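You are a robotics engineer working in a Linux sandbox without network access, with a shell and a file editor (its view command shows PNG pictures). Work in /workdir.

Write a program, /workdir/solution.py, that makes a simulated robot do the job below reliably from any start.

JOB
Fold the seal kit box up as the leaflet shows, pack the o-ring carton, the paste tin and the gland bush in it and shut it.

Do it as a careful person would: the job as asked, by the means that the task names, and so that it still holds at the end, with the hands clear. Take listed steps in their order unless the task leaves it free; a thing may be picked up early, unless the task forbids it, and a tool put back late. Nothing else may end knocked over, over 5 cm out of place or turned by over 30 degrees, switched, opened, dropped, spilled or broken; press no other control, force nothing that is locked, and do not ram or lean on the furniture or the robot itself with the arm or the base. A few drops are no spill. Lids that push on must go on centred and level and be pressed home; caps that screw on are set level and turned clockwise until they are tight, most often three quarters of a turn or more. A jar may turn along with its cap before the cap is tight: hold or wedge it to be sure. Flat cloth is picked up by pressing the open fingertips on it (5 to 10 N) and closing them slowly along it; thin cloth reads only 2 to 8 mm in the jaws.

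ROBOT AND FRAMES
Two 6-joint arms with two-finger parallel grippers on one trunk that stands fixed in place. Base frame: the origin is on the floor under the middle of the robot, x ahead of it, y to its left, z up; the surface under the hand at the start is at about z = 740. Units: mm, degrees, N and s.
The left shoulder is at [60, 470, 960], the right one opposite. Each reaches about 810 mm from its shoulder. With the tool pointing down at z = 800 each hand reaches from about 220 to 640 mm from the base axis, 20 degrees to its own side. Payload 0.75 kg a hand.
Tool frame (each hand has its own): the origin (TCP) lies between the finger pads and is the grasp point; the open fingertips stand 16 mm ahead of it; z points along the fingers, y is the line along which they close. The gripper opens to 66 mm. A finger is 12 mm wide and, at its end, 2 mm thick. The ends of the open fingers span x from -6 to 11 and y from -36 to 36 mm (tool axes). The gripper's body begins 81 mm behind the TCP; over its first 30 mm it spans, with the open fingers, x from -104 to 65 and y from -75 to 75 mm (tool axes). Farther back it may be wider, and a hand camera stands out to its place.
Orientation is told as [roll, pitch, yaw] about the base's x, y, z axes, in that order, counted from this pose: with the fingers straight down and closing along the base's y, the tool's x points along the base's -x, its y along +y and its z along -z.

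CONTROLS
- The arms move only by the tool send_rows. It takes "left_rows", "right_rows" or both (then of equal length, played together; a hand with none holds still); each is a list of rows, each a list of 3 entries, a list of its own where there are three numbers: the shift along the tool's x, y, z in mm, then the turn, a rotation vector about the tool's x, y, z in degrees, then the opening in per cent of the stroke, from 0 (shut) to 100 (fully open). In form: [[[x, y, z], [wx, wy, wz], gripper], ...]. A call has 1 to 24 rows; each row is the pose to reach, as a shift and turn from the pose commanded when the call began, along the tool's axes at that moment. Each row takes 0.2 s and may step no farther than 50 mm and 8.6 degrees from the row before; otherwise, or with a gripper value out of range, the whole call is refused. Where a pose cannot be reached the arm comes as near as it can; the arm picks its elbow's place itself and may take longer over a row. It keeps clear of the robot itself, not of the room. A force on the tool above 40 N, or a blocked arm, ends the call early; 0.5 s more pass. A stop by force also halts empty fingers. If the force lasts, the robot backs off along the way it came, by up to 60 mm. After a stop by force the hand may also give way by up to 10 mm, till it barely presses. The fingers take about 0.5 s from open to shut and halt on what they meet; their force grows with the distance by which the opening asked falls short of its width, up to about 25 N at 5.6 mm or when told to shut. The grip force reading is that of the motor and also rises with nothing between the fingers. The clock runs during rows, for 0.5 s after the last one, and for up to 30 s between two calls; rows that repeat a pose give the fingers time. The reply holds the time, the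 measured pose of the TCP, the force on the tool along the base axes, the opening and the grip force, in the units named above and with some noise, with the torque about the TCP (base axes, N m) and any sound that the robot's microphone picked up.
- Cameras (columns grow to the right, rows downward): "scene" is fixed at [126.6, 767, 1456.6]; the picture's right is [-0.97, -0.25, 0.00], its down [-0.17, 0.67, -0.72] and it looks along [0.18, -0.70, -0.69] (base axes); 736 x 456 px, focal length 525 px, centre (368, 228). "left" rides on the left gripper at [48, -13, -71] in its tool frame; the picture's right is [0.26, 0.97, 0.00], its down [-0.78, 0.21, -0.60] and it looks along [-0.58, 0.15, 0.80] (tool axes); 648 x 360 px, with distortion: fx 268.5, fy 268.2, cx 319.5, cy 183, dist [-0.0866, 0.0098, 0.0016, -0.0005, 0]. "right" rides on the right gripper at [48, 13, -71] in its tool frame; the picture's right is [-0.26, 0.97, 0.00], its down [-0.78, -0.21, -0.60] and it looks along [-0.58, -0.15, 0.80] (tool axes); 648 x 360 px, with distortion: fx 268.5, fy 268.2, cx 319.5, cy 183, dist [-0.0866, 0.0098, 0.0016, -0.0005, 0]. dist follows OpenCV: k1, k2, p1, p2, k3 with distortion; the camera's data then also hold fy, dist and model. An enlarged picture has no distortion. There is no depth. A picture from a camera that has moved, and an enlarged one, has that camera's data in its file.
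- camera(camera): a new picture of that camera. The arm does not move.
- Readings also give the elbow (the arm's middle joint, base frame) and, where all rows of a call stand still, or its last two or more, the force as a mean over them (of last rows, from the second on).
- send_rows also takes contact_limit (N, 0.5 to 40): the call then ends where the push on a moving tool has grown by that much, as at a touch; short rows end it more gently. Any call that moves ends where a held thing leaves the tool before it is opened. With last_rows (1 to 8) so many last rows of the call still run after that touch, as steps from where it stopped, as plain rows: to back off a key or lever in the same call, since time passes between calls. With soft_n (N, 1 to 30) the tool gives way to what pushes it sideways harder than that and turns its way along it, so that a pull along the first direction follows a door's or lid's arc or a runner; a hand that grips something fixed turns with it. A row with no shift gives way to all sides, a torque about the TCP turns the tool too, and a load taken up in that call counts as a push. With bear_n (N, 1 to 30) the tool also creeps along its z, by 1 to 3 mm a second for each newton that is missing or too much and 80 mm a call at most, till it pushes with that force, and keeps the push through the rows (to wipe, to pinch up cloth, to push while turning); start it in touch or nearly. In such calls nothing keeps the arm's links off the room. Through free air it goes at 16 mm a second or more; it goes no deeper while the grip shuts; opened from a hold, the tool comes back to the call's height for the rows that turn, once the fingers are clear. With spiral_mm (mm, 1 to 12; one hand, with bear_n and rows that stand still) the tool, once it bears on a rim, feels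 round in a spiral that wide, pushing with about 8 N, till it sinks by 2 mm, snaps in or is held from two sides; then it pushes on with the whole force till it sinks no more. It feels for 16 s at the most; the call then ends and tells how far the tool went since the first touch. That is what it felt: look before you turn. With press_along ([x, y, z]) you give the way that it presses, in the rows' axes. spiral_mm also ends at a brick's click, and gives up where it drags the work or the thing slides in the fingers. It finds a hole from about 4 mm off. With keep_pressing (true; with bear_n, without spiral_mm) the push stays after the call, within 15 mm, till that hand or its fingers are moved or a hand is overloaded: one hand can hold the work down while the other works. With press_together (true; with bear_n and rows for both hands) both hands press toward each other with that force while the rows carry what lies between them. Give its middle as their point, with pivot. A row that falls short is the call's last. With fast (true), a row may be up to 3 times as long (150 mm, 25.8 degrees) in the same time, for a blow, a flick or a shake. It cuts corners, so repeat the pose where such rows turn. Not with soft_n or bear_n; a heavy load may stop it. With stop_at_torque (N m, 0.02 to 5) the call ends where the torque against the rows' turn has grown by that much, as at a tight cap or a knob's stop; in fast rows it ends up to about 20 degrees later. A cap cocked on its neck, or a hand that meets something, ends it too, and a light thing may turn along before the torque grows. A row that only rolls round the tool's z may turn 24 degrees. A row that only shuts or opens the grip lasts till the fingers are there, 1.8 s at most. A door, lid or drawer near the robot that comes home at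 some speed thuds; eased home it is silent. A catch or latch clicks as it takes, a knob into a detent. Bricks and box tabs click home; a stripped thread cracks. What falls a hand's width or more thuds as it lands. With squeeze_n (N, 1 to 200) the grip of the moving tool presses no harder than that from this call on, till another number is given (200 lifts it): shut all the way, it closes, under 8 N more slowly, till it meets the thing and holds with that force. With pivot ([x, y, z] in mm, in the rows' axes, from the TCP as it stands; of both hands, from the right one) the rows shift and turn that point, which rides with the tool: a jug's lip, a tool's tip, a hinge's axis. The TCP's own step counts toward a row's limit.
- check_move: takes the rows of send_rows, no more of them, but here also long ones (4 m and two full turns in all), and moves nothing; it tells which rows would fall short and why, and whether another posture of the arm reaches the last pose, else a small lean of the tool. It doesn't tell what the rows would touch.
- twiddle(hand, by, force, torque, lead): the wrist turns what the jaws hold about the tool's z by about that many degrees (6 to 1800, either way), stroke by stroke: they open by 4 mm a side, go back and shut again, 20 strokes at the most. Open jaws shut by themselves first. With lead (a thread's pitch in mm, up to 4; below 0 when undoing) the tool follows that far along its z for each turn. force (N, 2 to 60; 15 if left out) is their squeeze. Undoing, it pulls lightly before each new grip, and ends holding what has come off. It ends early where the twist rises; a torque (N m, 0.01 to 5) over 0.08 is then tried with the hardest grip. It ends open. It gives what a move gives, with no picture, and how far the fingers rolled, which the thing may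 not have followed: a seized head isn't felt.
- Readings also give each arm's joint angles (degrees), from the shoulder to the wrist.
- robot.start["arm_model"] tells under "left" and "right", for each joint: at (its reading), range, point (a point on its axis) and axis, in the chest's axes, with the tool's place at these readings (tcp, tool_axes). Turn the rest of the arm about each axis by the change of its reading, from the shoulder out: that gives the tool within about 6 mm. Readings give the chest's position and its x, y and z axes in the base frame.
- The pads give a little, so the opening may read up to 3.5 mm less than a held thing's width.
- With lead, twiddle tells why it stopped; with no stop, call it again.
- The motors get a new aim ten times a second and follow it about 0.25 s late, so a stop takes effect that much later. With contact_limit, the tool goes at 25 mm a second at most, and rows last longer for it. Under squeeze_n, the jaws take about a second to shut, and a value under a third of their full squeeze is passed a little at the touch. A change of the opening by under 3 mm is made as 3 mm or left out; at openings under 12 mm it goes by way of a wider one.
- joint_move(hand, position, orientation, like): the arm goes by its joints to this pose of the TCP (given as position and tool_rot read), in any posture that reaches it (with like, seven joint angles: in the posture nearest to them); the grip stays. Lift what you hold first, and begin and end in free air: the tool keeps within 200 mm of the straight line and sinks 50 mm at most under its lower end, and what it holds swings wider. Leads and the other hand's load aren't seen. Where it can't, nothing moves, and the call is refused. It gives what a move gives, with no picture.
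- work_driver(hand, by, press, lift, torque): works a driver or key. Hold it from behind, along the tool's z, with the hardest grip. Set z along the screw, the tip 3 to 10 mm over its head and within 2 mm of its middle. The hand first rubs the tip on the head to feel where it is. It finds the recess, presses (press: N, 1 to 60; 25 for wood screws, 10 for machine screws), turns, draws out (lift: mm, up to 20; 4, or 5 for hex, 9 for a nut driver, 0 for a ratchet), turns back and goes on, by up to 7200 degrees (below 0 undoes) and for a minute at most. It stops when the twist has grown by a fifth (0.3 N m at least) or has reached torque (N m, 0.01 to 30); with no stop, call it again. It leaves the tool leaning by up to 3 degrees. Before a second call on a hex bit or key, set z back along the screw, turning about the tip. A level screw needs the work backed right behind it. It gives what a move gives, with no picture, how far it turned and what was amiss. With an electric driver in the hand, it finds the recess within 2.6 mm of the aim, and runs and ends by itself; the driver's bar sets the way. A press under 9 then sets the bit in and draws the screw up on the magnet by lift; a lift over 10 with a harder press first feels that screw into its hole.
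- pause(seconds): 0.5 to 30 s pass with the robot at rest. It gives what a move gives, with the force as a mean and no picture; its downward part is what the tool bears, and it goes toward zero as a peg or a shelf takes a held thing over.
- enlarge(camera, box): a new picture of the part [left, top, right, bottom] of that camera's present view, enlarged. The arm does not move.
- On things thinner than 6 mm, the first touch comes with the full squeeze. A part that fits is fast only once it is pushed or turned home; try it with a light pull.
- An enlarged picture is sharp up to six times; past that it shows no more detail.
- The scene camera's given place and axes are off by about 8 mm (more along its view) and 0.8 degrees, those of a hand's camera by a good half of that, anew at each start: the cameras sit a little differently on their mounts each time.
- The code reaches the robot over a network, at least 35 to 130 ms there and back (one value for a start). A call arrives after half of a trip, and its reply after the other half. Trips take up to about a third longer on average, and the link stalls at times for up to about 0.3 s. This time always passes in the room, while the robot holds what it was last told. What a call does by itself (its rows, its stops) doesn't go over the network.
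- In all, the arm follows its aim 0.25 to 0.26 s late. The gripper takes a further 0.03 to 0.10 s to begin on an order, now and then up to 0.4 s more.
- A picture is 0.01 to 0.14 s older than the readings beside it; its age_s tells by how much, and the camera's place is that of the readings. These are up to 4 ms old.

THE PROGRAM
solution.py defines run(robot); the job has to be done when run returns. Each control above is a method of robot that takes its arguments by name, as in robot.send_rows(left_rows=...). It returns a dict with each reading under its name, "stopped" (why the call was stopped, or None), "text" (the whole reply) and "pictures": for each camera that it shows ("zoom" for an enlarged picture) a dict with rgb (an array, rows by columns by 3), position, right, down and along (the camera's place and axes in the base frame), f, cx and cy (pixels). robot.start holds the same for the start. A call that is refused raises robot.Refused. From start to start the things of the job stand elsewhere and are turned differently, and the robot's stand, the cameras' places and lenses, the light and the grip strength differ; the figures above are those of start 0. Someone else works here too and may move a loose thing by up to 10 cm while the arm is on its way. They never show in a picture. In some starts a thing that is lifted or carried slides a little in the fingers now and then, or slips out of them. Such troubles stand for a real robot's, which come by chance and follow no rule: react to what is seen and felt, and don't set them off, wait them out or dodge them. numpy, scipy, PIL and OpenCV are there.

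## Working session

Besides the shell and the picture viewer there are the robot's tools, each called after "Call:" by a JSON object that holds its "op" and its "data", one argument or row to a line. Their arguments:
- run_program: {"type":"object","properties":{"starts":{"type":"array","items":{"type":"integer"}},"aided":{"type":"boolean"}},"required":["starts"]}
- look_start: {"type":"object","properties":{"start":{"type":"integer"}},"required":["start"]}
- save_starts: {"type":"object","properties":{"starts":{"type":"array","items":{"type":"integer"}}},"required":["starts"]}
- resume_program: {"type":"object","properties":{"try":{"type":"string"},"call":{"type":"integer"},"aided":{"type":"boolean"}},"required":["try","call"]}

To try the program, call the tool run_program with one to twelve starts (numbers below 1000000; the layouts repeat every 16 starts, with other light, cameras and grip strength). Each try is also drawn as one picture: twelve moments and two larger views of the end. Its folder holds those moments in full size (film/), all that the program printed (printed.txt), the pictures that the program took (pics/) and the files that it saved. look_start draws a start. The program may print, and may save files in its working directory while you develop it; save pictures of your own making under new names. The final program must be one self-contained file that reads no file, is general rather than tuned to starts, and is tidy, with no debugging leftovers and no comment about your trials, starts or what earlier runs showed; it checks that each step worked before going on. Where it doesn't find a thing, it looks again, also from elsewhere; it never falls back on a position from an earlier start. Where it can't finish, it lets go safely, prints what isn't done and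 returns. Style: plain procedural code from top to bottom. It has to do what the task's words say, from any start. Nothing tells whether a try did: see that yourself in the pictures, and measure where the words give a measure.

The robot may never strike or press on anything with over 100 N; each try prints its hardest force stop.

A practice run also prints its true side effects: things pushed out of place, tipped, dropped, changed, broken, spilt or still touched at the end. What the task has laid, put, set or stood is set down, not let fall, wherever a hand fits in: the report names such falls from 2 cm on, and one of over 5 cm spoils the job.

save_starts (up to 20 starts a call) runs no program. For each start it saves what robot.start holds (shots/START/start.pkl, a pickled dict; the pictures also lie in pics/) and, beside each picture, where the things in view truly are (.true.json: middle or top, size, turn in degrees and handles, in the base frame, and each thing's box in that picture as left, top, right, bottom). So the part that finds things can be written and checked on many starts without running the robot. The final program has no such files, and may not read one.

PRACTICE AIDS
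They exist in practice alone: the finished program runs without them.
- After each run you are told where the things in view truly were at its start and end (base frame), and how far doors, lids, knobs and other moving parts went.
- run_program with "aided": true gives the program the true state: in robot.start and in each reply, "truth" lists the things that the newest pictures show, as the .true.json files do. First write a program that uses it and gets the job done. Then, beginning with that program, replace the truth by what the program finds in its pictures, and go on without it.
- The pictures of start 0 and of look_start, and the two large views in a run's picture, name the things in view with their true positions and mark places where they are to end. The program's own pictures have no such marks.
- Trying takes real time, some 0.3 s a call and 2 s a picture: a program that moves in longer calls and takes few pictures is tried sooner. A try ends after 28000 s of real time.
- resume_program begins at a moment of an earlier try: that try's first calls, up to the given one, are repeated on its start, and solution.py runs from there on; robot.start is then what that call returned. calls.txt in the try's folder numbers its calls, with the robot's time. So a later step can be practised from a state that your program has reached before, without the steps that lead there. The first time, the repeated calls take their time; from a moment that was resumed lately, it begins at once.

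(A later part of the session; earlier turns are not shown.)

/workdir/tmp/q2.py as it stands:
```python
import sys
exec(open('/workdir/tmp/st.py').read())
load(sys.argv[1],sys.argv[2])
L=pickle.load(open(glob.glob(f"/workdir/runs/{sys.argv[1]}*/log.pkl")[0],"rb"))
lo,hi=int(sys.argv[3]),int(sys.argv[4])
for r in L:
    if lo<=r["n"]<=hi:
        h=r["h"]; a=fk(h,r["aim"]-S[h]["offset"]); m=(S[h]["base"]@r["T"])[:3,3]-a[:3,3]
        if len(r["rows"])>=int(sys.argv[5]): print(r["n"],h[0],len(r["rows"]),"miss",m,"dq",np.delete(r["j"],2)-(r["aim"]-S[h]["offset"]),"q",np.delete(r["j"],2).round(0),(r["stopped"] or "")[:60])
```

```bash
cd /workdir; f(){ awk '/MARK raised/{f=1} /MARK fold_front/{f=0} f' runs/069_start$1/notes.txt | sed -E 's/(nearB|farB|back|lid|flap|nearW|farW)=[-0-9.]+ //g; s/ err \[[^]]*\]//; s/ t None//; s/ box .*//; s/  +/ /g' | cut -c1-170; }; for s in 119 114 116; do echo == $s; f $s | grep -v "ridge\|held" | head -48; done
```

```text
== 119
MARK raised call 362
drag to [330. 140.] 14 by far left
far pinch: width 2.1 depth 14 front=51.4 inner=21.8 nearF=88.3 near=87.7 farF=88.9 far=86.2 top=1.4
fits far 2 [(298, 0.73)]
look 20 far call 372 clear 0.73
drag to [315.5 141.3] 13 by far left
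far pinch: width 2.1 depth 14 front=50.3 inner=21.7 nearF=88.1 near=87.7 farF=88.9 far=85.4 top=1.3
fits far 2 [(301, 0.73)]
look 21 far call 382 clear 0.73
#389 over r at [ 6.1 -81.7 72.6] F [-6. -9.3 3.1] w 33.6 | front=90.5 inner=22.8 nearF=90.0 near=87.7 farF=90.1 far=85.3 top=3.1
#390 f6 r at [ 6.1 -77. 70.1] F [-4.2 -9.1 5.3] w 33.6 | front=90.6 inner=34.6 nearF=90.1 near=87.7 farF=90.6 far=85.3 top=10.3
#391 f9 r at [ 6.1 -72.7 66.8] F [ -3.2 -10.5 9.4] w 33.6 | front=90.8 inner=43.3 nearF=97.3 near=87.5 farF=95.7 far=85.2 top=19.6
#392 f11 r at [ 6.2 -69.3 61.9] F [-2.8 -9. 9.5] w 34.0 | front=90.8 inner=43.3 nearF=98.3 near=87.5 farF=96.3 far=85.1 top=39.9
#393 f12 r at [ 6. -67.7 56.3] F [-1.6 -6.8 10.3] w 34.2 | front=90.8 inner=42.9 nearF=98.3 near=87.5 farF=95.9 far=85.1 top=60.5
#394 f13 r at [ 6.6 -64.6 53.9] F [-2.8 -4.8 13.3] w 34.6 | front=90.8 inner=47.2 nearF=98.3 near=87.5 farF=95.5 far=85.5 top=61.4
#395 f14 r at [ 2.4 -65.1 39.8] F [3.4 2.3 6.1] w 35.1 | front=87.8 inner=50.6 nearF=89.5 near=89.4 farF=89.5 far=89.4 top=89.4
#396 down r at [ 1.3 -73.5 31.4] F [-6.1 -8.7 6.1] w 26.7 | front=88.7 inner=47.3 nearF=89.5 near=89.4 farF=89.5 far=89.4 top=92.7
#397 down r at [ 3.1 -71.9 29. ] F [-10.1 -14.1 8.3] w 26.7 | front=90.5 inner=48.4 nearF=91.5 near=89.9 farF=91.5 far=89.9 top=94.7
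#398 down r at [ 5.3 -71.6 25.1] F [-11.3 -14.5 8.4] w 26.9 | front=90.5 inner=51.1 nearF=91.3 near=90.1 farF=91.3 far=90.1 top=96.6
#399 down r at [ 7.6 -71.8 21.7] F [-10. -14.6 8.6] w 26.0 | front=90.5 inner=55.0 nearF=91.1 near=90.2 farF=91.2 far=90.2 top=97.7
#400 sink0 r at [ 7.7 -71.7 21.6] F [ -9.7 -14.4 7.6] w 26.0 | front=90.5 inner=55.0 nearF=91.0 near=90.2 farF=91.0 far=90.2 top=97.6
#401 up3 r at [ 7.6 -73.7 21.7] F [-3.8 -8.3 -1. ] w 21.8 | front=90.0 inner=62.1 nearF=89.6 near=90.0 farF=89.6 far=90.0 top=96.0
#402 up7 r at [ 7.5 -74.5 22.8] F [-10.2 -17.4 -8.2] w 20.6 | front=88.8 inner=65.8 nearF=89.5 near=89.9 farF=89.5 far=89.9 top=94.5
#403 up11 r at [ 7.6 -74.2 22.2] F [ 5.2 3.8 -9.7] w 20.6 | front=89.2 inner=67.6 nearF=89.6 near=89.9 farF=89.6 far=89.9 top=92.9
#404 up15 r at [ 7.6 -75.2 24.3] F [ -1.7 -5.1 -11.7] w 17.6 | front=89.5 inner=82.7 nearF=89.6 near=89.4 farF=89.6 far=89.3 top=82.3
#405 up19 r at [ 7.6 -76. 24.2] F [ 6.7 6.6 -13.9] w 16.2 | front=89.5 inner=89.4 nearF=89.6 near=89.3 farF=89.6 far=89.0 top=78.1
#406 up23 r at [ 7.6 -79.4 25.3] F [ 10.1 10.8 -14.6] w 8.4 | front=90.4 inner=110.4 nearF=89.9 near=88.8 farF=89.9 far=88.5 top=69.6
 SOUND 408 heard: click, click
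#408 seat6 r at [ 7.9 -79.9 22.5] F [-3.6 -4.3 7.4] w 8.8 | front=89.6 inner=100.0 nearF=89.6 near=88.8 farF=89.6 far=88.7 top=80.4
fits inner 2 [(272, 0.74), (217, 0.72), (236, 0.65)]
look 22 inner call 417 clear 0.74
fits inner 2 [(278, 0.74), (206, 0.66), (244, 0.66)]
look 23 inner call 432 clear 0.74
== 114
MARK raised call 272
drag to [375. 80.] 26 by far left
far pinch: width 1.9 depth 14 front=49.2 inner=22.6 nearF=88.7 near=87.4 farF=88.5 far=86.7 top=1.4
fits far 2 [(314, 0.75)]
look 13 far call 282 clear 0.75
drag to [387.7 79.2] 26 by far left
far pinch: width 2.2 depth 14 front=48.4 inner=22.5 nearF=88.6 near=87.4 farF=88.5 far=85.5 top=1.4
fits far 2 [(310, 0.75)]
look 14 far call 292 clear 0.75
#298 over r at [ 6.6 -85.7 72.7] F [-8.7 -5.6 0.6] w 33.8 | front=87.2 inner=23.0 nearF=89.3 near=87.4 farF=89.2 far=84.8 top=1.7
#299 f6 r at [ 5.7 -78.4 70.2] F [-5.4 -6.2 5.1] w 33.5 | front=90.5 inner=31.0 nearF=90.1 near=87.4 farF=90.4 far=84.8 top=7.3
#300 f9 r at [ 5.9 -74.5 67.5] F [-4.3 -8.2 7.2] w 33.5 | front=90.7 inner=42.1 nearF=92.7 near=87.3 farF=92.1 far=84.8 top=13.5
#301 f11 r at [ 5.6 -70.1 62.5] F [-3.5 -6.5 9.4] w 34.1 | front=90.7 inner=46.0 nearF=95.6 near=87.2 farF=93.6 far=84.7 top=32.2
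#302 f12 r at [ 5.7 -68. 56.5] F [-1.3 -4.7 9.1] w 34.4 | front=90.7 inner=45.3 nearF=95.6 near=87.2 farF=94.5 far=84.8 top=53.0
#303 f13 r at [ 5.6 -66.5 52.6] F [-2.9 -4.2 11.7] w 34.7 | front=90.7 inner=44.9 nearF=95.6 near=87.2 farF=95.3 far=86.1 top=65.2
#304 f14 r at [ -4.3 -58.8 35.7] F [2.3 1.4 4.9] w 34.7 | front=87.4 inner=47.0 nearF=89.4 near=89.5 farF=89.4 far=89.5 top=88.5
#305 down r at [ -2.5 -73.3 26.3] F [-12.7 -5.7 3.9] w 27.6 | front=88.3 inner=50.6 nearF=89.5 near=89.5 farF=89.5 far=89.5 top=93.3
#307 down r at [ 2.3 -72.7 25.2] F [-4.3 -3.5 -0.6] w 27.3 | front=88.4 inner=48.8 nearF=89.5 near=90.0 farF=89.5 far=90.0 top=96.5
#308 down r at [ 6.7 -72.8 29.9] F [-14.1 -8.6 2.1] w 27.0 | front=88.5 inner=46.2 nearF=89.5 near=90.0 farF=89.7 far=90.0 top=96.2
#309 down r at [ 10.4 -72.8 28.4] F [-13.4 -10.1 4.2] w 26.0 | front=88.7 inner=49.6 nearF=89.5 near=90.0 farF=89.7 far=90.0 top=96.9
#310 sink0 r at [ 10.5 -72.7 28.4] F [-9. -7.3 3.6] w 26.0 | front=88.9 inner=49.6 nearF=89.6 near=90.0 farF=89.7 far=90.0 top=96.8
#311 sink5 r at [ 9.7 -73.3 23.7] F [-2.4 -2.6 6.1] w 25.4 | front=89.1 inner=55.2 nearF=89.6 near=90.0 farF=89.6 far=90.0 top=97.3
#312 sink10 r at [ 2.7 -73. 12.4] F [-3.2 -2.6 5.6] w 25.4 | front=89.1 inner=61.9 nearF=89.6 near=90.0 farF=89.6 far=90.0 top=97.1
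#313 up3 r at [ 3.7 -75.3 14.5] F [ 9.1 3. -9.3] w 19.2 | front=88.7 inner=84.2 nearF=89.5 near=89.9 farF=89.5 far=89.9 top=82.0
#314 up7 r at [ 4.8 -79.5 16.7] F [ -0.6 -2.8 -10.9] w 9.6 | front=89.9 inner=109.4 nearF=89.6 near=89.9 farF=89.6 far=89.7 top=69.3
#315 up11 r at [ 5.2 -79.8 17.9] F [ -0.8 -2.9 -14.3] w 8.7 | front=89.9 inner=109.2 nearF=89.6 near=89.9 farF=89.6 far=89.7 top=70.9
#317 seat6 r at [ 5.1 -80.1 13.5] F [7.8 4.8 0.5] w 8.7 | front=89.9 inner=108.7 nearF=89.6 near=89.9 farF=89.6 far=89.7 top=71.5
#318 seat10 r at [ 5. -80.2 13.4] F [6.2 4.6 3.4] w 8.7 | front=89.9 inner=108.2 nearF=89.6 near=89.9 farF=89.6 far=89.7 top=71.9
#319 seat14 r at [ 5. -80.1 13.1] F [4.8 3.9 7.7] w 8.7 | front=89.8 inner=105.4 nearF=89.6 near=89.9 farF=89.6 far=89.7 top=74.9
#320 seat17 r at [ 4.9 -80.2 13. ] F [7.3 4.3 9.9] w 8.7 | front=89.8 inner=104.4 nearF=89.6 near=89.9 farF=89.6 far=89.7 top=75.9
 SOUND 321 heard: click, click
#321 seat20 r at [ 3.2 -80.2 9.8] F [ 1. 1.3 10.8] w 9.0 | front=89.6 inner=100.1 nearF=89.6 near=89.9 farF=89.6 far=89.7 top=80.3
catch up right True 3.2 1.1
catch up left True 6.6 1.0
fits inner 2 [(269, 0.73), (232, 0.72), (264, 0.69)]
look 15 inner call 331 clear 0.73
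fits inner 2 [(261, 0.72), (230, 0.74), (260, 0.69)]
look 16 inner call 348 clear 0.72
== 116
MARK raised call 335
drag to [345. 60.] 20 by far left
far pinch: width 1.8 depth 14 front=49.5 inner=26.8 nearF=88.1 near=87.5 farF=88.7 far=88.0 top=1.4
fits far 2 [(329, 0.77)]
look 17 far call 346 clear 0.77
#353 over r at [ 1.5 -81.6 72.2] F [-9. -6.8 2.8] w 33.8 | front=88.9 inner=27.3 nearF=89.5 near=87.5 farF=89.5 far=87.7 top=2.1
#354 f6 r at [ 1.3 -75. 69.5] F [-6.5 -8. 4.3] w 33.8 | front=90.5 inner=38.8 nearF=90.1 near=87.5 farF=90.1 far=87.7 top=7.5
#355 f9 r at [ 1.4 -71.7 66.3] F [-4.3 -7.8 6.6] w 33.8 | front=90.5 inner=50.0 nearF=90.1 near=87.5 farF=90.1 far=87.7 top=12.4
#356 f11 r at [ 1.5 -69.1 62.3] F [-4.3 -7.1 9.5] w 34.1 | front=90.5 inner=56.9 nearF=90.1 near=87.5 farF=90.1 far=87.7 top=21.7
#357 f12 r at [ 1.4 -66.6 55.8] F [-3.1 -5.2 9.9] w 34.3 | front=90.5 inner=57.3 nearF=90.1 near=87.5 farF=90.1 far=87.7 top=43.8
#358 f13 r at [ 0.6 -64.3 48.7] F [ 0.6 -1.8 9. ] w 34.3 | front=90.5 inner=57.3 nearF=90.1 near=88.0 farF=90.0 far=88.0 top=63.2
#359 f14 r at [ -4.6 -63.3 39.1] F [4.4 1.2 6.7] w 34.6 | front=87.0 inner=56.6 nearF=89.4 near=88.8 farF=89.4 far=88.8 top=80.9
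#360 down r at [ -5.2 -72.9 31.6] F [-11.8 -7.3 6.5] w 27.3 | front=89.3 inner=55.8 nearF=89.6 near=88.9 farF=89.6 far=88.9 top=81.8
#361 down r at [ -2.2 -72.1 28.3] F [-12.6 -10. 7. ] w 27.0 | front=90.5 inner=55.4 nearF=90.0 near=89.1 farF=90.0 far=89.1 top=87.3
#362 down r at [ 0.7 -72.1 24.1] F [-11.8 -10.4 6.8] w 27.0 | front=90.5 inner=56.6 nearF=90.0 near=89.3 farF=90.0 far=89.3 top=91.0
#363 down r at [ 2.6 -73. 20.3] F [-11.3 -12. 7.5] w 25.2 | front=90.5 inner=58.7 nearF=90.0 near=89.8 farF=90.0 far=89.8 top=95.1
#364 sink0 r at [ 2.6 -72.8 20.1] F [-11.7 -11.4 7.2] w 25.2 | front=90.5 inner=58.6 nearF=90.0 near=89.9 farF=90.0 far=89.8 top=95.1
#365 up3 r at [ 2.8 -75. 20.4] F [-7.1 -9.2 -2.6] w 20.3 | front=90.0 inner=68.7 nearF=89.6 near=89.9 farF=89.6 far=89.8 top=91.4
#366 up7 r at [ 2.9 -75. 20.5] F [-5.3 -8.8 -6.5] w 20.0 | front=90.1 inner=70.0 nearF=89.7 near=89.9 farF=89.7 far=89.8 top=90.4
#367 up11 r at [ 3. -75.8 22.3] F [ 8.1 2.3 -8.6] w 18.2 | front=90.1 inner=80.8 nearF=89.7 near=89.9 farF=89.7 far=89.3 top=83.0
#368 up15 r at [ 3.6 -80.2 23.5] F [10.4 2.8 -9.8] w 8.6 | front=90.4 inner=110.7 nearF=89.9 near=89.9 farF=89.9 far=89.3 top=69.3
#370 seat6 r at [ 4.1 -80.7 21.9] F [ 4.2 3.7 10.9] w 8.3 | front=90.0 inner=110.1 nearF=89.6 near=89.9 farF=89.6 far=89.2 top=70.0
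#371 seat10 r at [ 4.3 -80.7 21.9] F [ 1.6 0.2 15.2] w 8.3 | front=90.0 inner=109.9 nearF=89.6 near=89.9 farF=89.6 far=89.2 top=70.2
#372 seat14 r at [ 4.3 -80.8 21.8] F [ 4.6 2.6 18.6] w 8.3 | front=89.9 inner=109.1 nearF=89.6 near=89.9 farF=89.6 far=89.2 top=71.0
#373 seat17 r at [ 4.3 -80.9 21.5] F [ 3.8 3.9 21.7] w 8.6 | front=89.8 inner=105.9 nearF=89.6 near=89.9 farF=89.6 far=89.2 top=74.3
#374 seat20 r at [ 4.3 -81. 21.2] F [ 4.1 3.9 22.8] w 8.6 | front=89.7 inner=103.6 nearF=89.6 near=89.9 farF=89.6 far=89.2 top=76.7
#375 seat23 r at [ 4.3 -81. 20.7] F [ 2.7 1.9 24. ] w 8.6 | front=89.7 inner=100.7 nearF=89.6 near=89.9 farF=89.6 far=89.2 top=79.7
 SOUND 376 heard: click, click
#376 seat26 r at [ 4.4 -81.1 20.6] F [-0.4 -0.4 28.3] w 8.6 | front=89.7 inner=100.2 nearF=89.6 near=89.9 farF=89.6 far=89.2 top=80.2
fits inner 2 [(308, 0.77), (261, 0.75), (270, 0.69)]
look 18 inner call 384 clear 0.77
fits inner 2 [(299, 0.77), (265, 0.76), (285, 0.7)]
look 19 inner call 401 clear 0.77
```

```bash
cd /workdir; f(){ awk '/MARK raised/{f=1} /MARK fold_front/{f=0} f' runs/069_start$1/notes.txt | sed -E 's/(nearB|farB|back|lid|flap|nearW|farW|nearF|farF|near|far)=[-0-9.]+ //g; s/ t None//; s/  +/ /g' | cut -c1-170; }; for s in 118 120; do echo == $s; f $s | grep -v "ridge\|held" | head -44; done; for s in 119 114 116; do f $s | grep "over\|f6\|f9"; done
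```

```text
== 118
MARK raised call 303
drag to [345. 60.] 20 by far left
far pinch: width 1.8 depth 14 front=50.9 inner=23.2 top=1.4 box [364.0, 215.0, 741.0] 4.0 t0
fits far 2 [(325, 0.77)]
look 15 far call 313 clear 0.77 box [344. 61.8 740. ] 19.1 tilt -0.0 front=52 inner=23 || OFF -0.6 0.5 0.1 
#318 over r at [ 2. -81.9 72.3] err [ 2. -4.3 -0. ] F [-8.8 -5.8 2. ] w 33.8 | front=89.0 inner=23.1 top=1.7 box [340.0, 61.0, 741.0] 19.0 t0
#319 f6 r at [ 1.7 -75.2 69.5] err [ 1.7 -1. -1.8] F [-4.6 -7.8 5.8] w 33.8 | front=90.6 inner=34.9 top=8.2 box [340.0, 61.0, 741.0] 19.0 t0
#320 f9 r at [ 1.8 -71. 66.1] err [ 1.8 -1.4 -2.6] F [-5.8 -7. 8.5] w 33.8 | front=90.8 inner=46.6 top=14.2 box [340.0, 61.0, 741.0] 19.0 t0
#321 f11 r at [ 1.8 -67.4 61.3] err [ 1.8 -1.5 -3.7] F [-4.4 -6.9 8.8] w 34.0 | front=90.9 inner=49.8 top=29.6 box [340.0, 61.0, 741.0] 19.0 t0
#322 f12 r at [ 1.9 -65.5 57.3] err [ 1.9 -2.2 -3.3] F [ 0.6 -4.3 12.3] w 34.3 | front=91.2 inner=49.8 top=43.0 box [340.0, 61.0, 741.0] 19.0 t0
#323 f13 r at [ 1.9 -65.2 56.3] err [ 1.9 -3.3 0.3] F [-6.7 -8. 17.6] w 34.0 | front=91.2 inner=53.0 top=44.0 box [340.0, 61.0, 741.0] 19.0 t0
#324 f14 r at [ 2.2 -65.3 54.6] err [ 2.2 -3.6 3.4] F [-3.7 -6.2 21.8] w 34.5 | front=91.1 inner=58.9 top=44.6 box [340.0, 61.0, 741.0] 19.0 t0
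#325 f16 r at [ 2.9 -64. 48.6] err [ 2.9 -1.3 2.2] F [ 2.9 2.1 20.1] w 35.4 | front=90.8 inner=81.9 top=40.0 box [340.0, 61.0, 741.0] 19.0 t0
#326 f19 r at [ -2.7 -61. 38.3] err [-2.7 1.7 -8.1] F [ 7.9 6.1 14.4] w 35.6 | front=88.5 inner=97.9 top=39.3 box [340.0, 61.0, 741.0] 19.0 t0
#327 down r at [ -6.2 -71.9 30. ] err [-6.2 -1.6 -4.9] F [-11.8 -7.2 7.1] w 27.4 | front=89.5 inner=101.8 top=39.2 box [340.0, 61.0, 741.0] 19.0 t0
#328 down r at [ -3.2 -71.1 27.3] err [-3.2 -3.2 -1.6] F [-12.3 -8.7 6.4] w 27.4 | front=90.5 inner=104.5 top=39.7 box [340.0, 61.0, 741.0] 19.0 t0
#329 down r at [ -0.1 -71. 24. ] err [-0.1 -3.3 2. ] F [-12.4 -9.2 6.2] w 27.4 | front=90.5 inner=108.2 top=40.2 box [340.0, 61.0, 741.0] 19.0 t0
#331 down r at [ 2.3 -71.4 19.9] err [ 2.3 -3.4 4.9] F [-10.9 -9.1 6.1] w 26.0 | front=90.4 inner=112.5 top=41.0 box [340.0, 61.0, 741.0] 19.0 t0
#332 sink0 r at [ 2.6 -71.3 19.4] err [ 2.6 -3.3 4.4] F [-9.7 -8.7 6.1] w 26.0 | front=90.4 inner=112.8 top=41.0 box [340.0, 61.0, 741.0] 19.0 t0
#333 up3 r at [ 3.6 -78. 18.8] err [ 3.6 -10. 0.8] F [-0.3 -4.9 -1.9] w 10.6 | front=90.6 inner=124.7 top=50.3 box [340.0, 62.0, 741.0] 20.0 t0
#334 up7 r at [ 3.9 -79. 19. ] err [ 3.9 -11. -3. ] F [ 2. -2.5 -6.5] w 8.1 | front=90.6 inner=121.8 top=57.5 box [340.0, 62.0, 742.0] 20.0 t0
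#336 seat6 r at [ 4.1 -79. 18.8] err [ 0.1 -0.2 -0.2] F [-5.7 -2.9 10.2] w 8.5 | front=90.5 inner=119.7 top=59.7 box [340.0, 62.0, 741.0] 20.0 t0
#337 seat10 r at [ 3.9 -79.2 18.4] err [-0. -0.4 -0.6] F [-0.7 -0.2 13.5] w 8.5 | front=90.5 inner=119.2 top=60.3 box [340.0, 62.0, 741.0] 20.0 t0
#338 seat14 r at [ 3.9 -79.2 15.7] err [-0.1 -0.4 -3.3] F [ 3.1 3.7 14.8] w 8.7 | front=90.5 inner=119.0 top=60.6 box [340.0, 62.0, 741.0] 20.0 t0
#339 seat17 r at [ 1.8 -79.2 8.7] err [ -2.2 -0.4 -10.3] F [ 2.2 2.6 11.6] w 8.7 | front=90.5 inner=118.7 top=60.8 box [340.0, 62.0, 741.0] 20.0 t0
#340 seat20 r at [ 0.9 -79.2 6.5] err [ -3.1 -0.4 -12.5] F [ 7.3 7.1 13.6] w 9.0 | front=90.5 inner=118.6 top=60.9 box [340.0, 62.0, 741.0] 20.0 t0
#341 seat23 r at [ -0.5 -79.4 3. ] err [ -4.5 -0.6 -15.9] F [10.1 9.2 13.9] w 8.7 | front=90.5 inner=118.5 top=61.0 box [340.0, 62.0, 741.0] 20.0 t0
#342 seat26 r at [ -0.6 -79.5 3.1] err [ -4.5 -0.7 -15.9] F [ 5.9 5.8 17.2] w 8.7 | front=90.5 inner=118.5 top=61.0 box [340.0, 62.0, 741.0] 20.0 t0
#343 seat29 r at [ -0.6 -79.5 3. ] err [ -4.6 -0.7 -15.9] F [-0.4 0.6 18.3] w 8.7 | front=90.5 inner=118.5 top=61.0 box [340.0, 62.0, 741.0] 20.0 t0
catch up right True 1.9 0.5
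catch up left True 5.5 1.1
fits inner 2 [(263, 0.73), (346, 0.78), (345, 0.78)]
look 16 inner call 353 clear 0.78 box [343.8 63.5 740. ] 19.3 tilt -0.0 front=54 top=5 inner=93 || OFF -0.6 1.0 0.0 top:5/34 inner:93/70
MARK sprung call 353
#359 upright r at [ 3.5 -62.7 58.8] err [ 3.5 -7. -1.4] F [-7.7 -6.4 2.1] w 66.0 | front=85.4 inner=69.6 top=34.5 box [340.0, 63.0, 741.0] 20.0 t0
#360 again r at [ 4.2 -63.1 55. ] err [ 4.2 -6.9 -1.4] F [-7.6 -6.3 2.9] w 63.2 | front=84.8 inner=69.6 top=34.5 box [340.0, 63.0, 741.0] 20.0 t0
#361 again r at [ 3.9 -66.2 49.8] err [ 3.9 -8.9 -2.8] F [-6.6 -6.1 1.8] w 56.6 | front=81.8 inner=69.6 top=34.5 box [340.0, 63.0, 741.0] 20.0 t0
#362 again r at [ 3.7 -67.7 46.1] err [ 3.7 -9.1 -2.9] F [-7.1 -6.5 1.9] w 52.2 | front=81.0 inner=69.6 top=34.5 box [340.0, 63.0, 741.0] 20.0 t0
#363 again r at [ 3.2 -68.6 41.3] err [ 3.2 -8.6 -4.2] F [-4. -4.3 3.1] w 44.4 | front=83.7 inner=72.6 top=35.0 box [340.0, 63.0, 741.0] 20.0 t0
#364 again r at [ 2.6 -69.6 37.4] err [ 2.6 -8. -4.9] F [-6. -6. 3.2] w 41.4 | front=83.7 inner=79.0 top=37.7 box [340.0, 63.0, 741.0] 20.0 t0
#365 again r at [ 2.4 -71.1 33.8] err [ 2.4 -7.7 -5.4] F [-7.1 -5.5 3.3] w 36.1 | front=84.5 inner=85.7 top=40.9 box [340.0, 63.0, 741.0] 20.0 t0
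#366 again r at [ 2.2 -72.6 31.8] err [ 2.2 -7.3 -4.5] F [-6.5 -4.5 4.6] w 31.5 | front=84.9 inner=92.6 top=42.7 box [340.0, 63.0, 741.0] 20.0 t0
#367 again r at [ 1.8 -73.5 28.2] err [ 1.8 -6.2 -5.4] F [-6.1 -5.4 4.4] w 27.8 | front=86.4 inner=99.4 top=44.7 box [340.0, 63.0, 741.0] 20.0 t0
#368 down r at [ 1.4 -73.5 26.8] err [ 1.4 -5.7 -2.2] F [-8.6 -7.1 3.5] w 25.5 | front=87.2 inner=102.9 top=45.9 box [340.0, 63.0, 741.0] 20.0 t0
== 120
MARK raised call 311
drag to [360. 60.] 20 by far left
far pinch: width 1.9 depth 14 front=45.0 inner=30.2 top=1.4 box [375.0, 207.0, 741.0] 7.0 t0
fits far 2 [(344, 0.73)]
look 16 far call 324 clear 0.73 box [359.4 59.7 740. ] 19.6 tilt -0.0 front=45 inner=34 || OFF -0.2 0.2 0.1 farF:92/88 inner:34/30
#329 over r at [ 2.6 -81.9 73. ] err [ 2.6 -6.8 1.3] F [-8.7 -5.4 1.9] w 33.9 | front=85.2 inner=34.5 top=3.1 box [357.0, 59.0, 741.0] 19.0 t0
#330 f6 r at [ 0.1 -73.3 68.2] err [ 0.1 -1.4 -1.9] F [-6.4 -7. 4.4] w 33.9 | front=90.5 inner=45.0 top=7.5 box [357.0, 59.0, 741.0] 19.0 t0
#331 f9 r at [ 0.3 -70.5 64.9] err [ 0.3 -2.7 -2.1] F [-7. -7.8 7.7] w 33.9 | front=90.5 inner=57.5 top=12.6 box [357.0, 59.0, 741.0] 19.0 t0
#332 f11 r at [ 0.4 -67.6 58.9] err [ 0.4 -2.8 -3.9] F [-6.2 -8.1 9.7] w 34.2 | front=90.5 inner=65.4 top=29.0 box [357.0, 59.0, 741.0] 19.0 t0
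#333 f12 r at [ -4.4 -60.1 49.5] err [-4.4 2.8 -8.7] F [-3.9 -2.1 6.8] w 34.6 | front=88.2 inner=64.9 top=52.5 box [357.0, 59.0, 741.0] 19.0 t0
#334 f13 r at [ -6.3 -60.9 40.8] err [ -6.3 1.2 -12.7] F [-1. -0.3 5.6] w 34.6 | front=87.0 inner=66.2 top=68.1 box [357.0, 59.0, 741.0] 19.0 t0
#335 down r at [ -4.3 -72. 31.5] err [-4.3 -1.8 -3.4] F [-11.9 -5.6 6.2] w 27.2 | front=87.5 inner=70.7 top=70.5 box [357.0, 59.0, 741.0] 19.0 t0
#337 down r at [ -1. -70.3 31.7] err [-1. -2.5 2.8] F [-14.6 -8.9 0.7] w 26.9 | front=89.4 inner=71.7 top=69.5 box [357.0, 60.0, 741.0] 20.0 t0
#338 down r at [ 1.3 -69.5 30.7] err [ 1.3 -1.8 8.7] F [-15.6 -10.9 4.6] w 26.9 | front=90.5 inner=71.7 top=71.3 box [358.0, 60.0, 741.0] 20.0 t0
#340 down r at [ 6.6 -69.9 23.5] err [ 6.6 -1.9 8.5] F [-0.4 -2. 6. ] w 25.3 | front=89.6 inner=80.0 top=73.6 box [358.0, 61.0, 741.0] 20.0 t0
#341 sink0 r at [ 6.5 -70. 22.8] err [ 6.5 -2. 7.8] F [-1.5 -1.8 4.4] w 25.3 | front=89.6 inner=80.1 top=73.6 box [358.0, 61.0, 741.0] 20.0 t0
#342 sink5 r at [ -3.4 -70.7 7.4] err [-3.4 -2.7 -7.6] F [5.5 3.2 1.6] w 25.0 | front=88.4 inner=85.6 top=76.4 box [358.0, 61.0, 741.0] 20.0 t0
#343 up3 r at [ -3.7 -77.5 7.5] err [ -3.7 -9.5 -10.5] F [ 4.1 0. -6.8] w 8.3 | front=90.1 inner=110.5 top=69.6 box [358.0, 61.0, 742.0] 20.0 t0
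#345 seat6 r at [ -2.9 -78. 7. ] err [ 0.4 -0.9 -0.4] F [-2.2 -0.5 10.3] w 8.3 | front=90.0 inner=110.5 top=69.6 box [358.0, 61.0, 741.0] 20.0 t0
#346 seat10 r at [ -2.8 -78. 7. ] err [ 0.5 -0.9 -0.4] F [-4.7 -0.6 14.3] w 8.3 | front=90.0 inner=110.5 top=69.6 box [358.0, 61.0, 741.0] 20.0 t0
#347 seat14 r at [ -2.8 -78.1 6.9] err [ 0.5 -1. -0.5] F [ 2.4 2.3 18.6] w 8.3 | front=90.0 inner=109.8 top=70.3 box [358.0, 61.0, 741.0] 20.0 t0
#348 seat17 r at [ -2.8 -78.2 6.8] err [ 0.5 -1.1 -0.6] F [-0.5 1.1 19.6] w 8.3 | front=90.0 inner=108.9 top=71.3 box [358.0, 61.0, 741.0] 20.0 t0
#349 seat20 r at [ -2.6 -78.5 6.4] err [ 0.7 -1.4 -1. ] F [ 2.6 2.6 22.9] w 8.3 | front=89.9 inner=107.6 top=72.6 box [358.0, 61.0, 741.0] 20.0 t0
#350 seat23 r at [ -2.6 -78.5 6.1] err [ 0.7 -1.4 -1.3] F [-3.7 -1.4 25.4] w 8.3 | front=89.9 inner=105.8 top=74.4 box [358.0, 61.0, 741.0] 20.0 t0
#351 seat26 r at [ -3.5 -78.3 3.9] err [-0.2 -1.2 -3.5] F [-2.2 -0.2 26.6] w 9.0 | front=89.8 inner=105.0 top=75.1 box [358.0, 61.0, 741.0] 20.0 t0
#352 seat29 r at [ -3.4 -78.3 3.9] err [-0.1 -1.2 -3.5] F [-5.1 -2.9 30.3] w 9.0 | front=89.8 inner=105.0 top=75.1 box [358.0, 61.0, 741.0] 20.0 t0
catch up right True 1.8 0.2
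catch up left True 7.2 1.0
fits inner 2 [(304, 0.75), (252, 0.74), (289, 0.7)]
look 17 inner call 362 clear 0.75 box [360.2 61.6 740. ] 20.5 tilt -0.0 front=90 top=90 inner=90 || OFF -0.3 -0.2 0.2 top:90/74 inner:90/105
MARK sprung call 362
#369 upright r at [ 0.9 -58.7 60.2] err [ 0.9 -3. -0. ] F [-9.6 -5.3 1.2] w 65.9 | front=89.7 inner=105.2 top=73.7 box [358.0, 61.0, 741.0] 20.0 t0
#370 again r at [ 0.4 -59. 56.4] err [ 0.4 -2.8 0.1] F [-8.6 -4.2 2.9] w 62.7 | front=89.7 inner=105.4 top=73.5 box [358.0, 61.0, 741.0] 20.0 t0
#371 again r at [ -1.1 -60.4 50.2] err [-1.1 -3.1 -2.4] F [-8.4 -4.7 2.4] w 57.0 | front=89.7 inner=105.6 top=73.3 box [358.0, 61.0, 741.0] 20.0 t0
#372 again r at [ -1.9 -62.2 45.2] err [-1.9 -3.7 -3.8] F [-8.4 -4.4 2.2] w 51.5 | front=89.7 inner=105.7 top=73.2 box [358.0, 61.0, 741.0] 20.0 t0
#373 again r at [ -2.1 -63.9 41.2] err [-2.1 -3.9 -4.4] F [-7.8 -3.9 2.3] w 48.6 | front=89.7 inner=105.8 top=73.1 box [358.0, 61.0, 741.0] 20.0 t0
#374 again r at [ -2.8 -66.4 36.4] err [-2.8 -4.7 -5.9] F [-10.1 -4. 1.2] w 42.6 | front=89.7 inner=105.8 top=73.1 box [358.0, 61.0, 741.0] 20.0 t0
#375 again r at [ -2.5 -68.7 31.3] err [-2.5 -5.3 -7.9] F [-9.3 -5.2 1.7] w 36.5 | front=89.7 inner=105.8 top=73.1 box [358.0, 61.0, 741.0] 20.0 t0
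#376 again r at [ -3.4 -70.4 27.3] err [-3.4 -5.2 -9. ] F [-7.2 -3.9 1.1] w 32.6 | front=89.7 inner=105.8 top=73.1 box [358.0, 61.0, 741.0] 20.0 t0
#377 again r at [ -4.7 -72.4 23.7] err [-4.7 -5.1 -9.9] F [-10.8 -5.7 1.5] w 29.4 | front=89.7 inner=105.8 top=73.1 box [358.0, 61.0, 741.0] 20.0 t0
#378 down r at [ -1.8 -71.4 25.7] err [-1.8 -3.6 -3.3] F [-10.1 -6.1 3.1] w 25.6 | front=89.7 inner=105.8 top=73.1 box [358.0, 61.0, 741.0] 20.0 t0
#379 down r at [ -0.6 -71.3 22.4] err [-0.6 -3.7 -1.9] F [-7.1 -5.1 2.1] w 25.6 | front=89.7 inner=105.8 top=73.1 box [358.0, 61.0, 741.0] 20.0 t0
#380 down r at [ 0.3 -71.3 19.6] err [ 0.3 -3.6 -0.1] F [-11. -8.3 2. ] w 25.6 | front=89.7 inner=105.8 top=73.1 box [358.0, 61.0, 741.0] 20.0 t0
#381 down r at [ 0.5 -71.3 16.1] err [ 0.5 -3.3 1.1] F [-12.1 -8.5 3. ] w 25.6 | front=89.7 inner=105.8 top=73.1 box [358.0, 61.0, 741.0] 20.0 t0
#389 over r at [ 6.1 -81.7 72.6] err [ 1.8 -3.4 -0.8] F [-6. -9.3 3.1] w 33.6 | front=90.5 inner=22.8 top=3.1 box [317.0, 141.0, 741.0] 13.0 t0
#390 f6 r at [ 6.1 -77. 70.1] err [ 1.8 -2.1 -2.3] F [-4.2 -9.1 5.3] w 33.6 | front=90.6 inner=34.6 top=10.3 box [317.0, 141.0, 741.0] 13.0 t0
#391 f9 r at [ 6.1 -72.7 66.8] err [ 1.8 -2.4 -3.1] F [ -3.2 -10.5 9.4] w 33.6 | front=90.8 inner=43.3 top=19.6 box [317.0, 141.0, 741.0] 13.0 t0
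#298 over r at [ 6.6 -85.7 72.7] err [ 2.2 -7.1 -0.7] F [-8.7 -5.6 0.6] w 33.8 | front=87.2 inner=23.0 top=1.7 box [385.0, 81.0, 741.0] 26.0 t0
#299 f6 r at [ 5.7 -78.4 70.2] err [ 1.4 -3.2 -2.4] F [-5.4 -6.2 5.1] w 33.5 | front=90.5 inner=31.0 top=7.3 box [385.0, 81.0, 741.0] 26.0 t0
#300 f9 r at [ 5.9 -74.5 67.5] err [ 1.5 -4. -2.6] F [-4.3 -8.2 7.2] w 33.5 | front=90.7 inner=42.1 top=13.5 box [385.0, 81.0, 741.0] 26.0 t0
#353 over r at [ 1.5 -81.6 72.2] err [ 1.5 -5. 0.1] F [-9. -6.8 2.8] w 33.8 | front=88.9 inner=27.3 top=2.1 box [343.0, 62.0, 741.0] 19.0 t0
#354 f6 r at [ 1.3 -75. 69.5] err [ 1.3 -1.8 -1.4] F [-6.5 -8. 4.3] w 33.8 | front=90.5 inner=38.8 top=7.5 box [343.0, 62.0, 741.0] 19.0 t0
#355 f9 r at [ 1.4 -71.7 66.3] err [ 1.4 -3. -1.7] F [-4.3 -7.8 6.6] w 33.8 | front=90.5 inner=50.0 top=12.4 box [343.0, 62.0, 741.0] 19.0 t0
```

```bash
cd /workdir; python3 tmp/q2.py 069_start121 look14 296 304 0 | cut -c1-200; echo; python3 tmp/q2.py 069_start114 look14 292 300 0 | cut -c1-200; ls runs/069_start121 | grep -v "look_\|view_"; grep "catch up" runs/069_start1*/notes.txt | cut -c1-80 | awk '{print $1,$3,$4,$5,$6}' | sort | uniq -c | sort -rn | head -40
```

```text
297 l 11 miss [-0.   0.4 -1.5] dq [-0.1  0.4 -0.4  0.7  0.1 -0.7] q [ 57.  25. 118. -55.  21.  85.] 
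298 l 9 miss [-1.8  0.5 -2.6] dq [-0.   0.3  0.1  0.2 -0.3 -0.1] q [ 55.  31. 115. -63.  18.  92.] 
299 r 15 miss [ 1.5  1.4 -1.8] dq [ 0.   0.7 -0.9 -0.1  0.4  0.2] q [37. 39. 78. 30. 48. -2.] 
300 r 3 miss [-2.1 -1.1 -6.1] dq [ 0.   0.6 -0.   0.   0.3  0. ] q [37. 39. 79. 30. 48. -2.] 
301 r 3 miss [-1.5 -1.7 -1.2] dq [ 0.   0.2 -0.2 -0.5  0.7  0.5] q [37. 38. 79. 29. 48. -2.] 
302 r 22 miss [ 4.5 -3.7  7. ] dq [-0.5 -0.6 -0.2 -0.6  0.8  0.4] q [44. 44. 72. 26. 45.  7.] 
303 r 2 miss [-4.2  2.1  3.8] dq [ 0.4 -0.2 -0.3 -0.4  1.   1. ] q [46. 44. 72. 26. 45.  8.] 
304 r 2 miss [-4.7  2.8  1.1] dq [ 0.6  0.1 -0.6 -0.6  1.   0.8] q [46. 45. 71. 26. 45.  9.] 

293 l 11 miss [-2.  -0.4 -1.4] dq [ 0.1  0.2 -0.2  1.6 -0.2 -1.5] q [ 59.  26. 118. -60.  20.  85.] 
294 l 3 miss [-0.6 -0.5 -0.4] dq [ 0.1  0.2 -0.2  0.6  0.  -0.7] q [ 59.  26. 118. -61.  20.  86.] 
295 l 9 miss [-1.   1.  -0.6] dq [-0.1  0.   0.1  1.1 -0.2 -1.1] q [ 57.  32. 115. -68.  18.  92.] 
296 r 15 miss [-1.4  1.3  0.7] dq [ 0.2  0.  -0.2 -0.2  0.2  0. ] q [39. 38. 80. 26. 46. -3.] 
297 r 3 miss [-0.7  1.2 -0.6] dq [ 0.1  0.2 -0.3  0.1  0.2 -0.4] q [39. 38. 80. 26. 46. -3.] 
298 r 22 miss [ 4.9 -5.5 -0.6] dq [-0.7  0.   0.3 -0.  -0.2 -0.6] q [46. 44. 74. 23. 43.  6.] 
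299 r 2 miss [ 2.5 -2.4 -2.5] dq [-0.4  0.4 -0.2  0.4  0.  -0.1] q [46. 44. 73. 23. 43.  7.] 
300 r 2 miss [ 3.  -3.  -2.6] dq [-0.4  0.3 -0.1  0.3 -0.  -0.2] q [47. 45. 72. 23. 43.  7.] 
calls.txt
film
film.png
log.pkl
marks.pkl
notes.txt
pics
printed.txt
solution.py
      1 runs/069_start121/notes.txt:catch right True 5.9 1.5
      1 runs/069_start121/notes.txt:catch right True 5.9 1.1
      1 runs/069_start121/notes.txt:catch right True 4.9 1.4
      1 runs/069_start121/notes.txt:catch right True 4.7 1.4
      1 runs/069_start121/notes.txt:catch right True 4.5 1.4
      1 runs/069_start121/notes.txt:catch right True 4.4 1.2
      1 runs/069_start121/notes.txt:catch right True 4.4 1.1
      1 runs/069_start121/notes.txt:catch right True 4.0 1.2
      1 runs/069_start121/notes.txt:catch right True 3.9 1.3
      1 runs/069_start121/notes.txt:catch right True 3.7 0.5
      1 runs/069_start121/notes.txt:catch right True 3.4 0.4
      1 runs/069_start121/notes.txt:catch right True 3.3 1.5
      1 runs/069_start121/notes.txt:catch right True 3.2 1.4
      1 runs/069_start121/notes.txt:catch right True 2.7 1.4
      1 runs/069_start121/notes.txt:catch right True 2.3 1.0
      1 runs/069_start121/notes.txt:catch right True 1.5 1.1
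      1 runs/069_start121/notes.txt:catch left True 8.4 1.0
      1 runs/069_start121/notes.txt:catch left True 8.1 1.0
      1 runs/069_start121/notes.txt:catch left True 7.9 0.8
      1 runs/069_start121/notes.txt:catch left True 7.8 0.8
      1 runs/069_start121/notes.txt:catch left True 7.6 1.2
      1 runs/069_start121/notes.txt:catch left True 7.5 0.7
      1 runs/069_start121/notes.txt:catch left True 7.3 1.1
      1 runs/069_start121/notes.txt:catch left True 6.4 0.9
      1 runs/069_start121/notes.txt:catch left True 6.3 1.0
      1 runs/069_start121/notes.txt:catch left True 6.0 1.1
      1 runs/069_start121/notes.txt:catch left True 6.0 0.8
      1 runs/069_start121/notes.txt:catch left True 5.9 0.9
      1 runs/069_start121/notes.txt:catch left True 5.3 0.9
      1 runs/069_start121/notes.txt:catch left True 5.2 1.1
      1 runs/069_start121/notes.txt:catch left True 4.9 1.0
      1 runs/069_start121/notes.txt:catch left True 4.3 1.2
      1 runs/069_start120/notes.txt:catch right True 5.3 1.4
      1 runs/069_start120/notes.txt:catch right True 4.7 1.0
      1 runs/069_start120/notes.txt:catch right True 3.8 1.0
      1 runs/069_start120/notes.txt:catch right True 3.0 0.4
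      1 runs/069_start120/notes.txt:catch right True 1.8 0.2
      1 runs/069_start120/notes.txt:catch left True 7.5 0.8
      1 runs/069_start120/notes.txt:catch left True 7.2 1.0
      1 runs/069_start120/notes.txt:catch left True 6.9 0.9
```

```bash
cd /workdir; awk '/MARK raised/{f=1} f' runs/069_start118/notes.txt | sed -E 's/(nearB|farB|back|lid|flap|nearW|farW)=[-0-9.]+ //g; s/ t None//; s/ err \[[^]]*\]//; s/ box .*//; s/  +/ /g' | cut -c1-170 | head -16; awk '/MARK raised/{f=1} f' runs/069_start120/notes.txt | grep -v "again\|down\|sink" | sed -E 's/(nearB|farB|back|lid|flap|nearW|farW|nearF|farF)=[-0-9.]+ //g; s/ t None//; s/ err \[[^]]*\]//; s/  +/ /g' | cut -c1-170 | sed -n '24,75p'
```

```text
MARK raised call 303
drag to [345. 60.] 20 by far left
far pinch: width 1.8 depth 14 front=50.9 inner=23.2 nearF=88.2 near=89.0 farF=88.7 far=82.4 top=1.4
fits far 2 [(325, 0.77)]
look 15 far call 313 clear 0.77
#318 over r at [ 2. -81.9 72.3] F [-8.8 -5.8 2. ] w 33.8 | front=89.0 inner=23.1 nearF=89.5 near=89.0 farF=89.4 far=81.4 top=1.7
#319 f6 r at [ 1.7 -75.2 69.5] F [-4.6 -7.8 5.8] w 33.8 | front=90.6 inner=34.9 nearF=90.1 near=89.0 farF=90.9 far=81.4 top=8.2
#320 f9 r at [ 1.8 -71. 66.1] F [-5.8 -7. 8.5] w 33.8 | front=90.8 inner=46.6 nearF=96.5 near=88.8 farF=92.5 far=81.4 top=14.2
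#321 f11 r at [ 1.8 -67.4 61.3] F [-4.4 -6.9 8.8] w 34.0 | front=90.9 inner=49.8 nearF=99.5 near=88.8 farF=93.8 far=81.4 top=29.6
#322 f12 r at [ 1.9 -65.5 57.3] F [ 0.6 -4.3 12.3] w 34.3 | front=91.2 inner=49.8 nearF=107.1 near=88.6 farF=96.3 far=81.7 top=43.0
#323 f13 r at [ 1.9 -65.2 56.3] F [-6.7 -8. 17.6] w 34.0 | front=91.2 inner=53.0 nearF=108.8 near=88.6 farF=96.3 far=82.2 top=44.0
#324 f14 r at [ 2.2 -65.3 54.6] F [-3.7 -6.2 21.8] w 34.5 | front=91.1 inner=58.9 nearF=106.9 near=88.6 farF=95.7 far=82.8 top=44.6
#325 f16 r at [ 2.9 -64. 48.6] F [ 2.9 2.1 20.1] w 35.4 | front=90.8 inner=81.9 nearF=99.1 near=88.7 farF=93.4 far=83.4 top=40.0
#326 f19 r at [ -2.7 -61. 38.3] F [ 7.9 6.1 14.4] w 35.6 | front=88.5 inner=97.9 nearF=89.5 near=88.7 farF=89.6 far=84.3 top=39.3
#327 down r at [ -6.2 -71.9 30. ] F [-11.8 -7.2 7.1] w 27.4 | front=89.5 inner=101.8 nearF=89.6 near=88.7 farF=90.5 far=85.0 top=39.2
#328 down r at [ -3.2 -71.1 27.3] F [-12.3 -8.7 6.4] w 27.4 | front=90.5 inner=104.5 nearF=90.0 near=88.7 farF=91.6 far=85.5 top=39.7
catch up left True 7.2 1.0
fits inner 2 [(304, 0.75), (252, 0.74), (289, 0.7)]
look 17 inner call 362 clear 0.75 box [360.2 61.6 740. ] 20.5 tilt -0.0 near=90 far=90 front=90 top=90 inner=90 || OFF -0.3 -0.2 0.2 top:90/74 inner:90/105
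MARK sprung call 362
#369 upright r at [ 0.9 -58.7 60.2] F [-9.6 -5.3 1.2] w 65.9 | front=89.7 inner=105.2 near=88.6 far=88.6 top=73.7 box [358.0, 61.0, 741.0] 20.0 t0
#383 up3 r at [ 2.6 -78.2 16.3] F [-2.6 -3.6 -0.3] w 8.3 | front=90.3 inner=107.3 near=88.5 far=88.5 top=73.0 box [358.0, 62.0, 742.0] 21.0 t0
#385 seat6 r at [ 2.8 -78.6 16.2] F [-3.7 -1.3 7.5] w 8.6 | front=89.9 inner=107.3 near=88.5 far=88.5 top=72.8 box [358.0, 62.0, 741.0] 21.0 t0
#386 seat10 r at [ 2.9 -78.7 16.2] F [-5.1 -1.6 12.3] w 8.6 | front=89.9 inner=107.3 near=88.5 far=88.5 top=72.9 box [358.0, 62.0, 741.0] 21.0 t0
#387 seat14 r at [ 3. -78.6 14.5] F [ 3.6 5. 13.7] w 9.0 | front=89.8 inner=107.0 near=88.5 far=88.5 top=73.2 box [358.0, 62.0, 741.0] 21.0 t0
#388 seat17 r at [ 0.6 -78.8 8.2] F [ 4.9 4.3 12. ] w 9.0 | front=89.8 inner=106.4 near=88.5 far=88.5 top=73.8 box [358.0, 62.0, 741.0] 21.0 t0
#389 seat20 r at [ -0.7 -79. 4.7] F [ 9.2 7.8 11. ] w 9.0 | front=89.8 inner=106.2 near=88.5 far=88.5 top=74.0 box [358.0, 62.0, 741.0] 21.0 t0
#390 seat23 r at [ -1.2 -78.8 3.7] F [ 5.4 5.1 15.6] w 9.0 | front=89.8 inner=106.2 near=88.5 far=88.5 top=74.0 box [358.0, 62.0, 741.0] 21.0 t0
#391 seat26 r at [ -1.1 -78.8 3.7] F [ 1.9 3.1 18.3] w 9.0 | front=89.8 inner=106.2 near=88.5 far=88.5 top=74.0 box [358.0, 62.0, 741.0] 21.0 t0
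#392 seat29 r at [ -1.1 -78.9 3.7] F [ 7.9 6.6 22.8] w 9.0 | front=89.8 inner=106.2 near=88.5 far=88.5 top=74.0 box [358.0, 62.0, 741.0] 21.0 t0
fits inner 2 [(294, 0.74), (368, 0.78), (365, 0.78)]
look 18 inner call 400 clear 0.78 box [360.9 62.2 740. ] 20.6 tilt -0.0 near=89 far=87 front=54 top=5 inner=99 || OFF -0.1 0.3 0.0 farF:93/89 top:5/42 inner:99/64
MARK sprung call 400
#407 upright r at [ 2.5 -61.9 58.9] F [-10.4 -7.5 3.1] w 65.9 | front=84.5 inner=64.1 near=88.5 far=88.5 top=42.5 box [359.0, 62.0, 741.0] 21.0 t0
stopped: stopped in row 3 (right hand): the held thing left the tool; the commanded pose is now the measured one
stopped: stopped in row 3 (right hand): the held thing left the tool; the commanded pose is now the measured one
#425 up3 r at [ 0.7 -76.3 12.2] F [ -1.8 -3.8 -12. ] w 8.3 | front=90.1 inner=112.2 near=88.6 far=89.3 top=67.8 box [359.0, 65.0, 743.0] 22.0 t1
#427 seat6 r at [ 2. -76.2 9.2] F [ 0.1 1.7 -0.6] w 8.6 | front=90.1 inner=112.3 near=88.5 far=89.3 top=67.6 box [360.0, 65.0, 741.0] 22.0 t0
#428 seat10 r at [ 2.1 -76.3 9.2] F [5.6 5.4 6.9] w 8.6 | front=90.1 inner=112.3 near=88.5 far=89.3 top=67.6 box [360.0, 65.0, 741.0] 22.0 t0
#429 seat14 r at [ 2.1 -76.4 9.2] F [-3.7 -0.5 7.5] w 8.6 | front=90.1 inner=112.3 near=88.5 far=89.3 top=67.7 box [360.0, 65.0, 741.0] 22.0 t0
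#430 seat17 r at [ 2.1 -76.4 9.1] F [-6.9 -2.7 12.3] w 8.6 | front=90.1 inner=111.9 near=88.5 far=89.3 top=68.1 box [360.0, 65.0, 741.0] 22.0 t0
#431 seat20 r at [ 1.8 -76.7 6.3] F [ 0.1 0.9 11.6] w 8.6 | front=90.0 inner=110.6 near=88.5 far=89.3 top=69.4 box [360.0, 65.0, 741.0] 22.0 t0
#432 seat23 r at [ 1.1 -76.6 3.8] F [-3.9 -1.5 14.8] w 9.0 | front=90.0 inner=110.1 near=88.5 far=89.3 top=69.9 box [360.0, 65.0, 741.0] 22.0 t0
#433 seat26 r at [ 1.2 -76.7 3.8] F [-4.6 -1.6 17.2] w 9.0 | front=90.0 inner=110.1 near=88.5 far=89.3 top=69.9 box [360.0, 65.0, 741.0] 22.0 t0
#434 seat29 r at [ 1.3 -76.8 3.8] F [-4.5 -3. 20.8] w 9.0 | front=90.0 inner=110.1 near=88.5 far=89.3 top=69.9 box [360.0, 65.0, 741.0] 22.0 t0
catch up right True 5.3 1.4
catch up left True 5.2 1.1
fits inner 2 [(293, 0.74), (351, 0.77), (282, 0.74)]
look 19 inner call 444 clear 0.77 box [361.9 66.1 740. ] 22.0 tilt -0.0 near=89 far=87 front=55 top=5 inner=98 || OFF -0.3 -0.1 0.0 nearF:92/88 farF:93/89 front:55/52 top
MARK sprung call 444
#452 upright r at [ 3.8 -64.8 59.2] F [-10.8 -4.9 1.9] w 65.9 | front=78.8 inner=66.6 near=88.5 far=89.2 top=42.5 box [359.0, 66.0, 741.0] 22.0 t0
stopped: stopped in row 3 (right hand): the held thing left the tool; the commanded pose is now the measured one
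stopped: stopped in row 1 (right hand): the held thing left the tool; the commanded pose is now the measured one
#470 up3 r at [ 2. -76.9 16.7] F [-8.6 -7.5 -8.3] w 8.3 | front=90.3 inner=113.1 near=88.6 far=89.5 top=66.8 box [359.0, 68.0, 742.0] 22.0 t1
#472 seat6 r at [ 2.3 -77. 15.4] F [-3.7 -2. 1.8] w 8.6 | front=90.1 inner=113.3 near=88.5 far=89.5 top=66.6 box [359.0, 68.0, 741.0] 23.0 t0
#473 seat10 r at [ 2.4 -77.1 15.4] F [-9.2 -4.1 4.8] w 8.6 | front=90.1 inner=113.3 near=88.5 far=89.5 top=66.6 box [359.0, 68.0, 741.0] 23.0 t0
#474 seat14 r at [ 2.5 -77.1 15.3] F [-0.9 1.1 10.3] w 8.6 | front=90.1 inner=113.2 near=88.5 far=89.5 top=66.7 box [359.0, 68.0, 741.0] 23.0 t0
#475 seat17 r at [ 2.4 -77.2 15.3] F [ 0.4 1.6 12.2] w 8.6 | front=90.1 inner=112.9 near=88.5 far=89.5 top=67.0 box [359.0, 68.0, 741.0] 23.0 t0
#476 seat20 r at [ 1.9 -77.6 12.1] F [-1.2 1.1 12.6] w 8.6 | front=90.1 inner=111.8 near=88.5 far=89.5 top=68.2 box [359.0, 68.0, 741.0] 23.0 t0
#477 seat23 r at [ 0.9 -77.5 9.2] F [ 2.9 2.8 13.1] w 9.0 | front=90.0 inner=111.0 near=88.5 far=89.5 top=69.1 box [359.0, 68.0, 741.0] 23.0 t0
#478 seat26 r at [ -0.7 -77.5 3.9] F [ 0.1 0.8 12.3] w 9.0 | front=90.0 inner=110.0 near=88.5 far=89.5 top=70.1 box [359.0, 68.0, 741.0] 23.0 t0
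#479 seat29 r at [ -0.7 -77.5 3.9] F [ 8. 5.3 16.8] w 8.6 | front=90.0 inner=109.8 near=88.5 far=89.5 top=70.3 box [359.0, 68.0, 741.0] 23.0 t0
catch up right True 3.8 1.0
catch up left True 6.9 0.9
fits inner 2 [(288, 0.74), (343, 0.77), (341, 0.75)]
look 20 inner call 489 clear 0.77 box [361.5 68.4 740. ] 22.5 tilt -0.0 near=89 far=88 front=56 top=5 inner=97 || OFF 0.1 0.1 0.0 nearF:93/88 farF:94/89 front:56/52 top:5
MARK sprung call 489
#494 upright r at [ 4.2 -63.3 59.1] F [-9.4 -5.6 2.8] w 65.9 | front=80.9 inner=67.4 near=88.5 far=89.4 top=42.5 box [358.0, 69.0, 741.0] 22.0 t0
```

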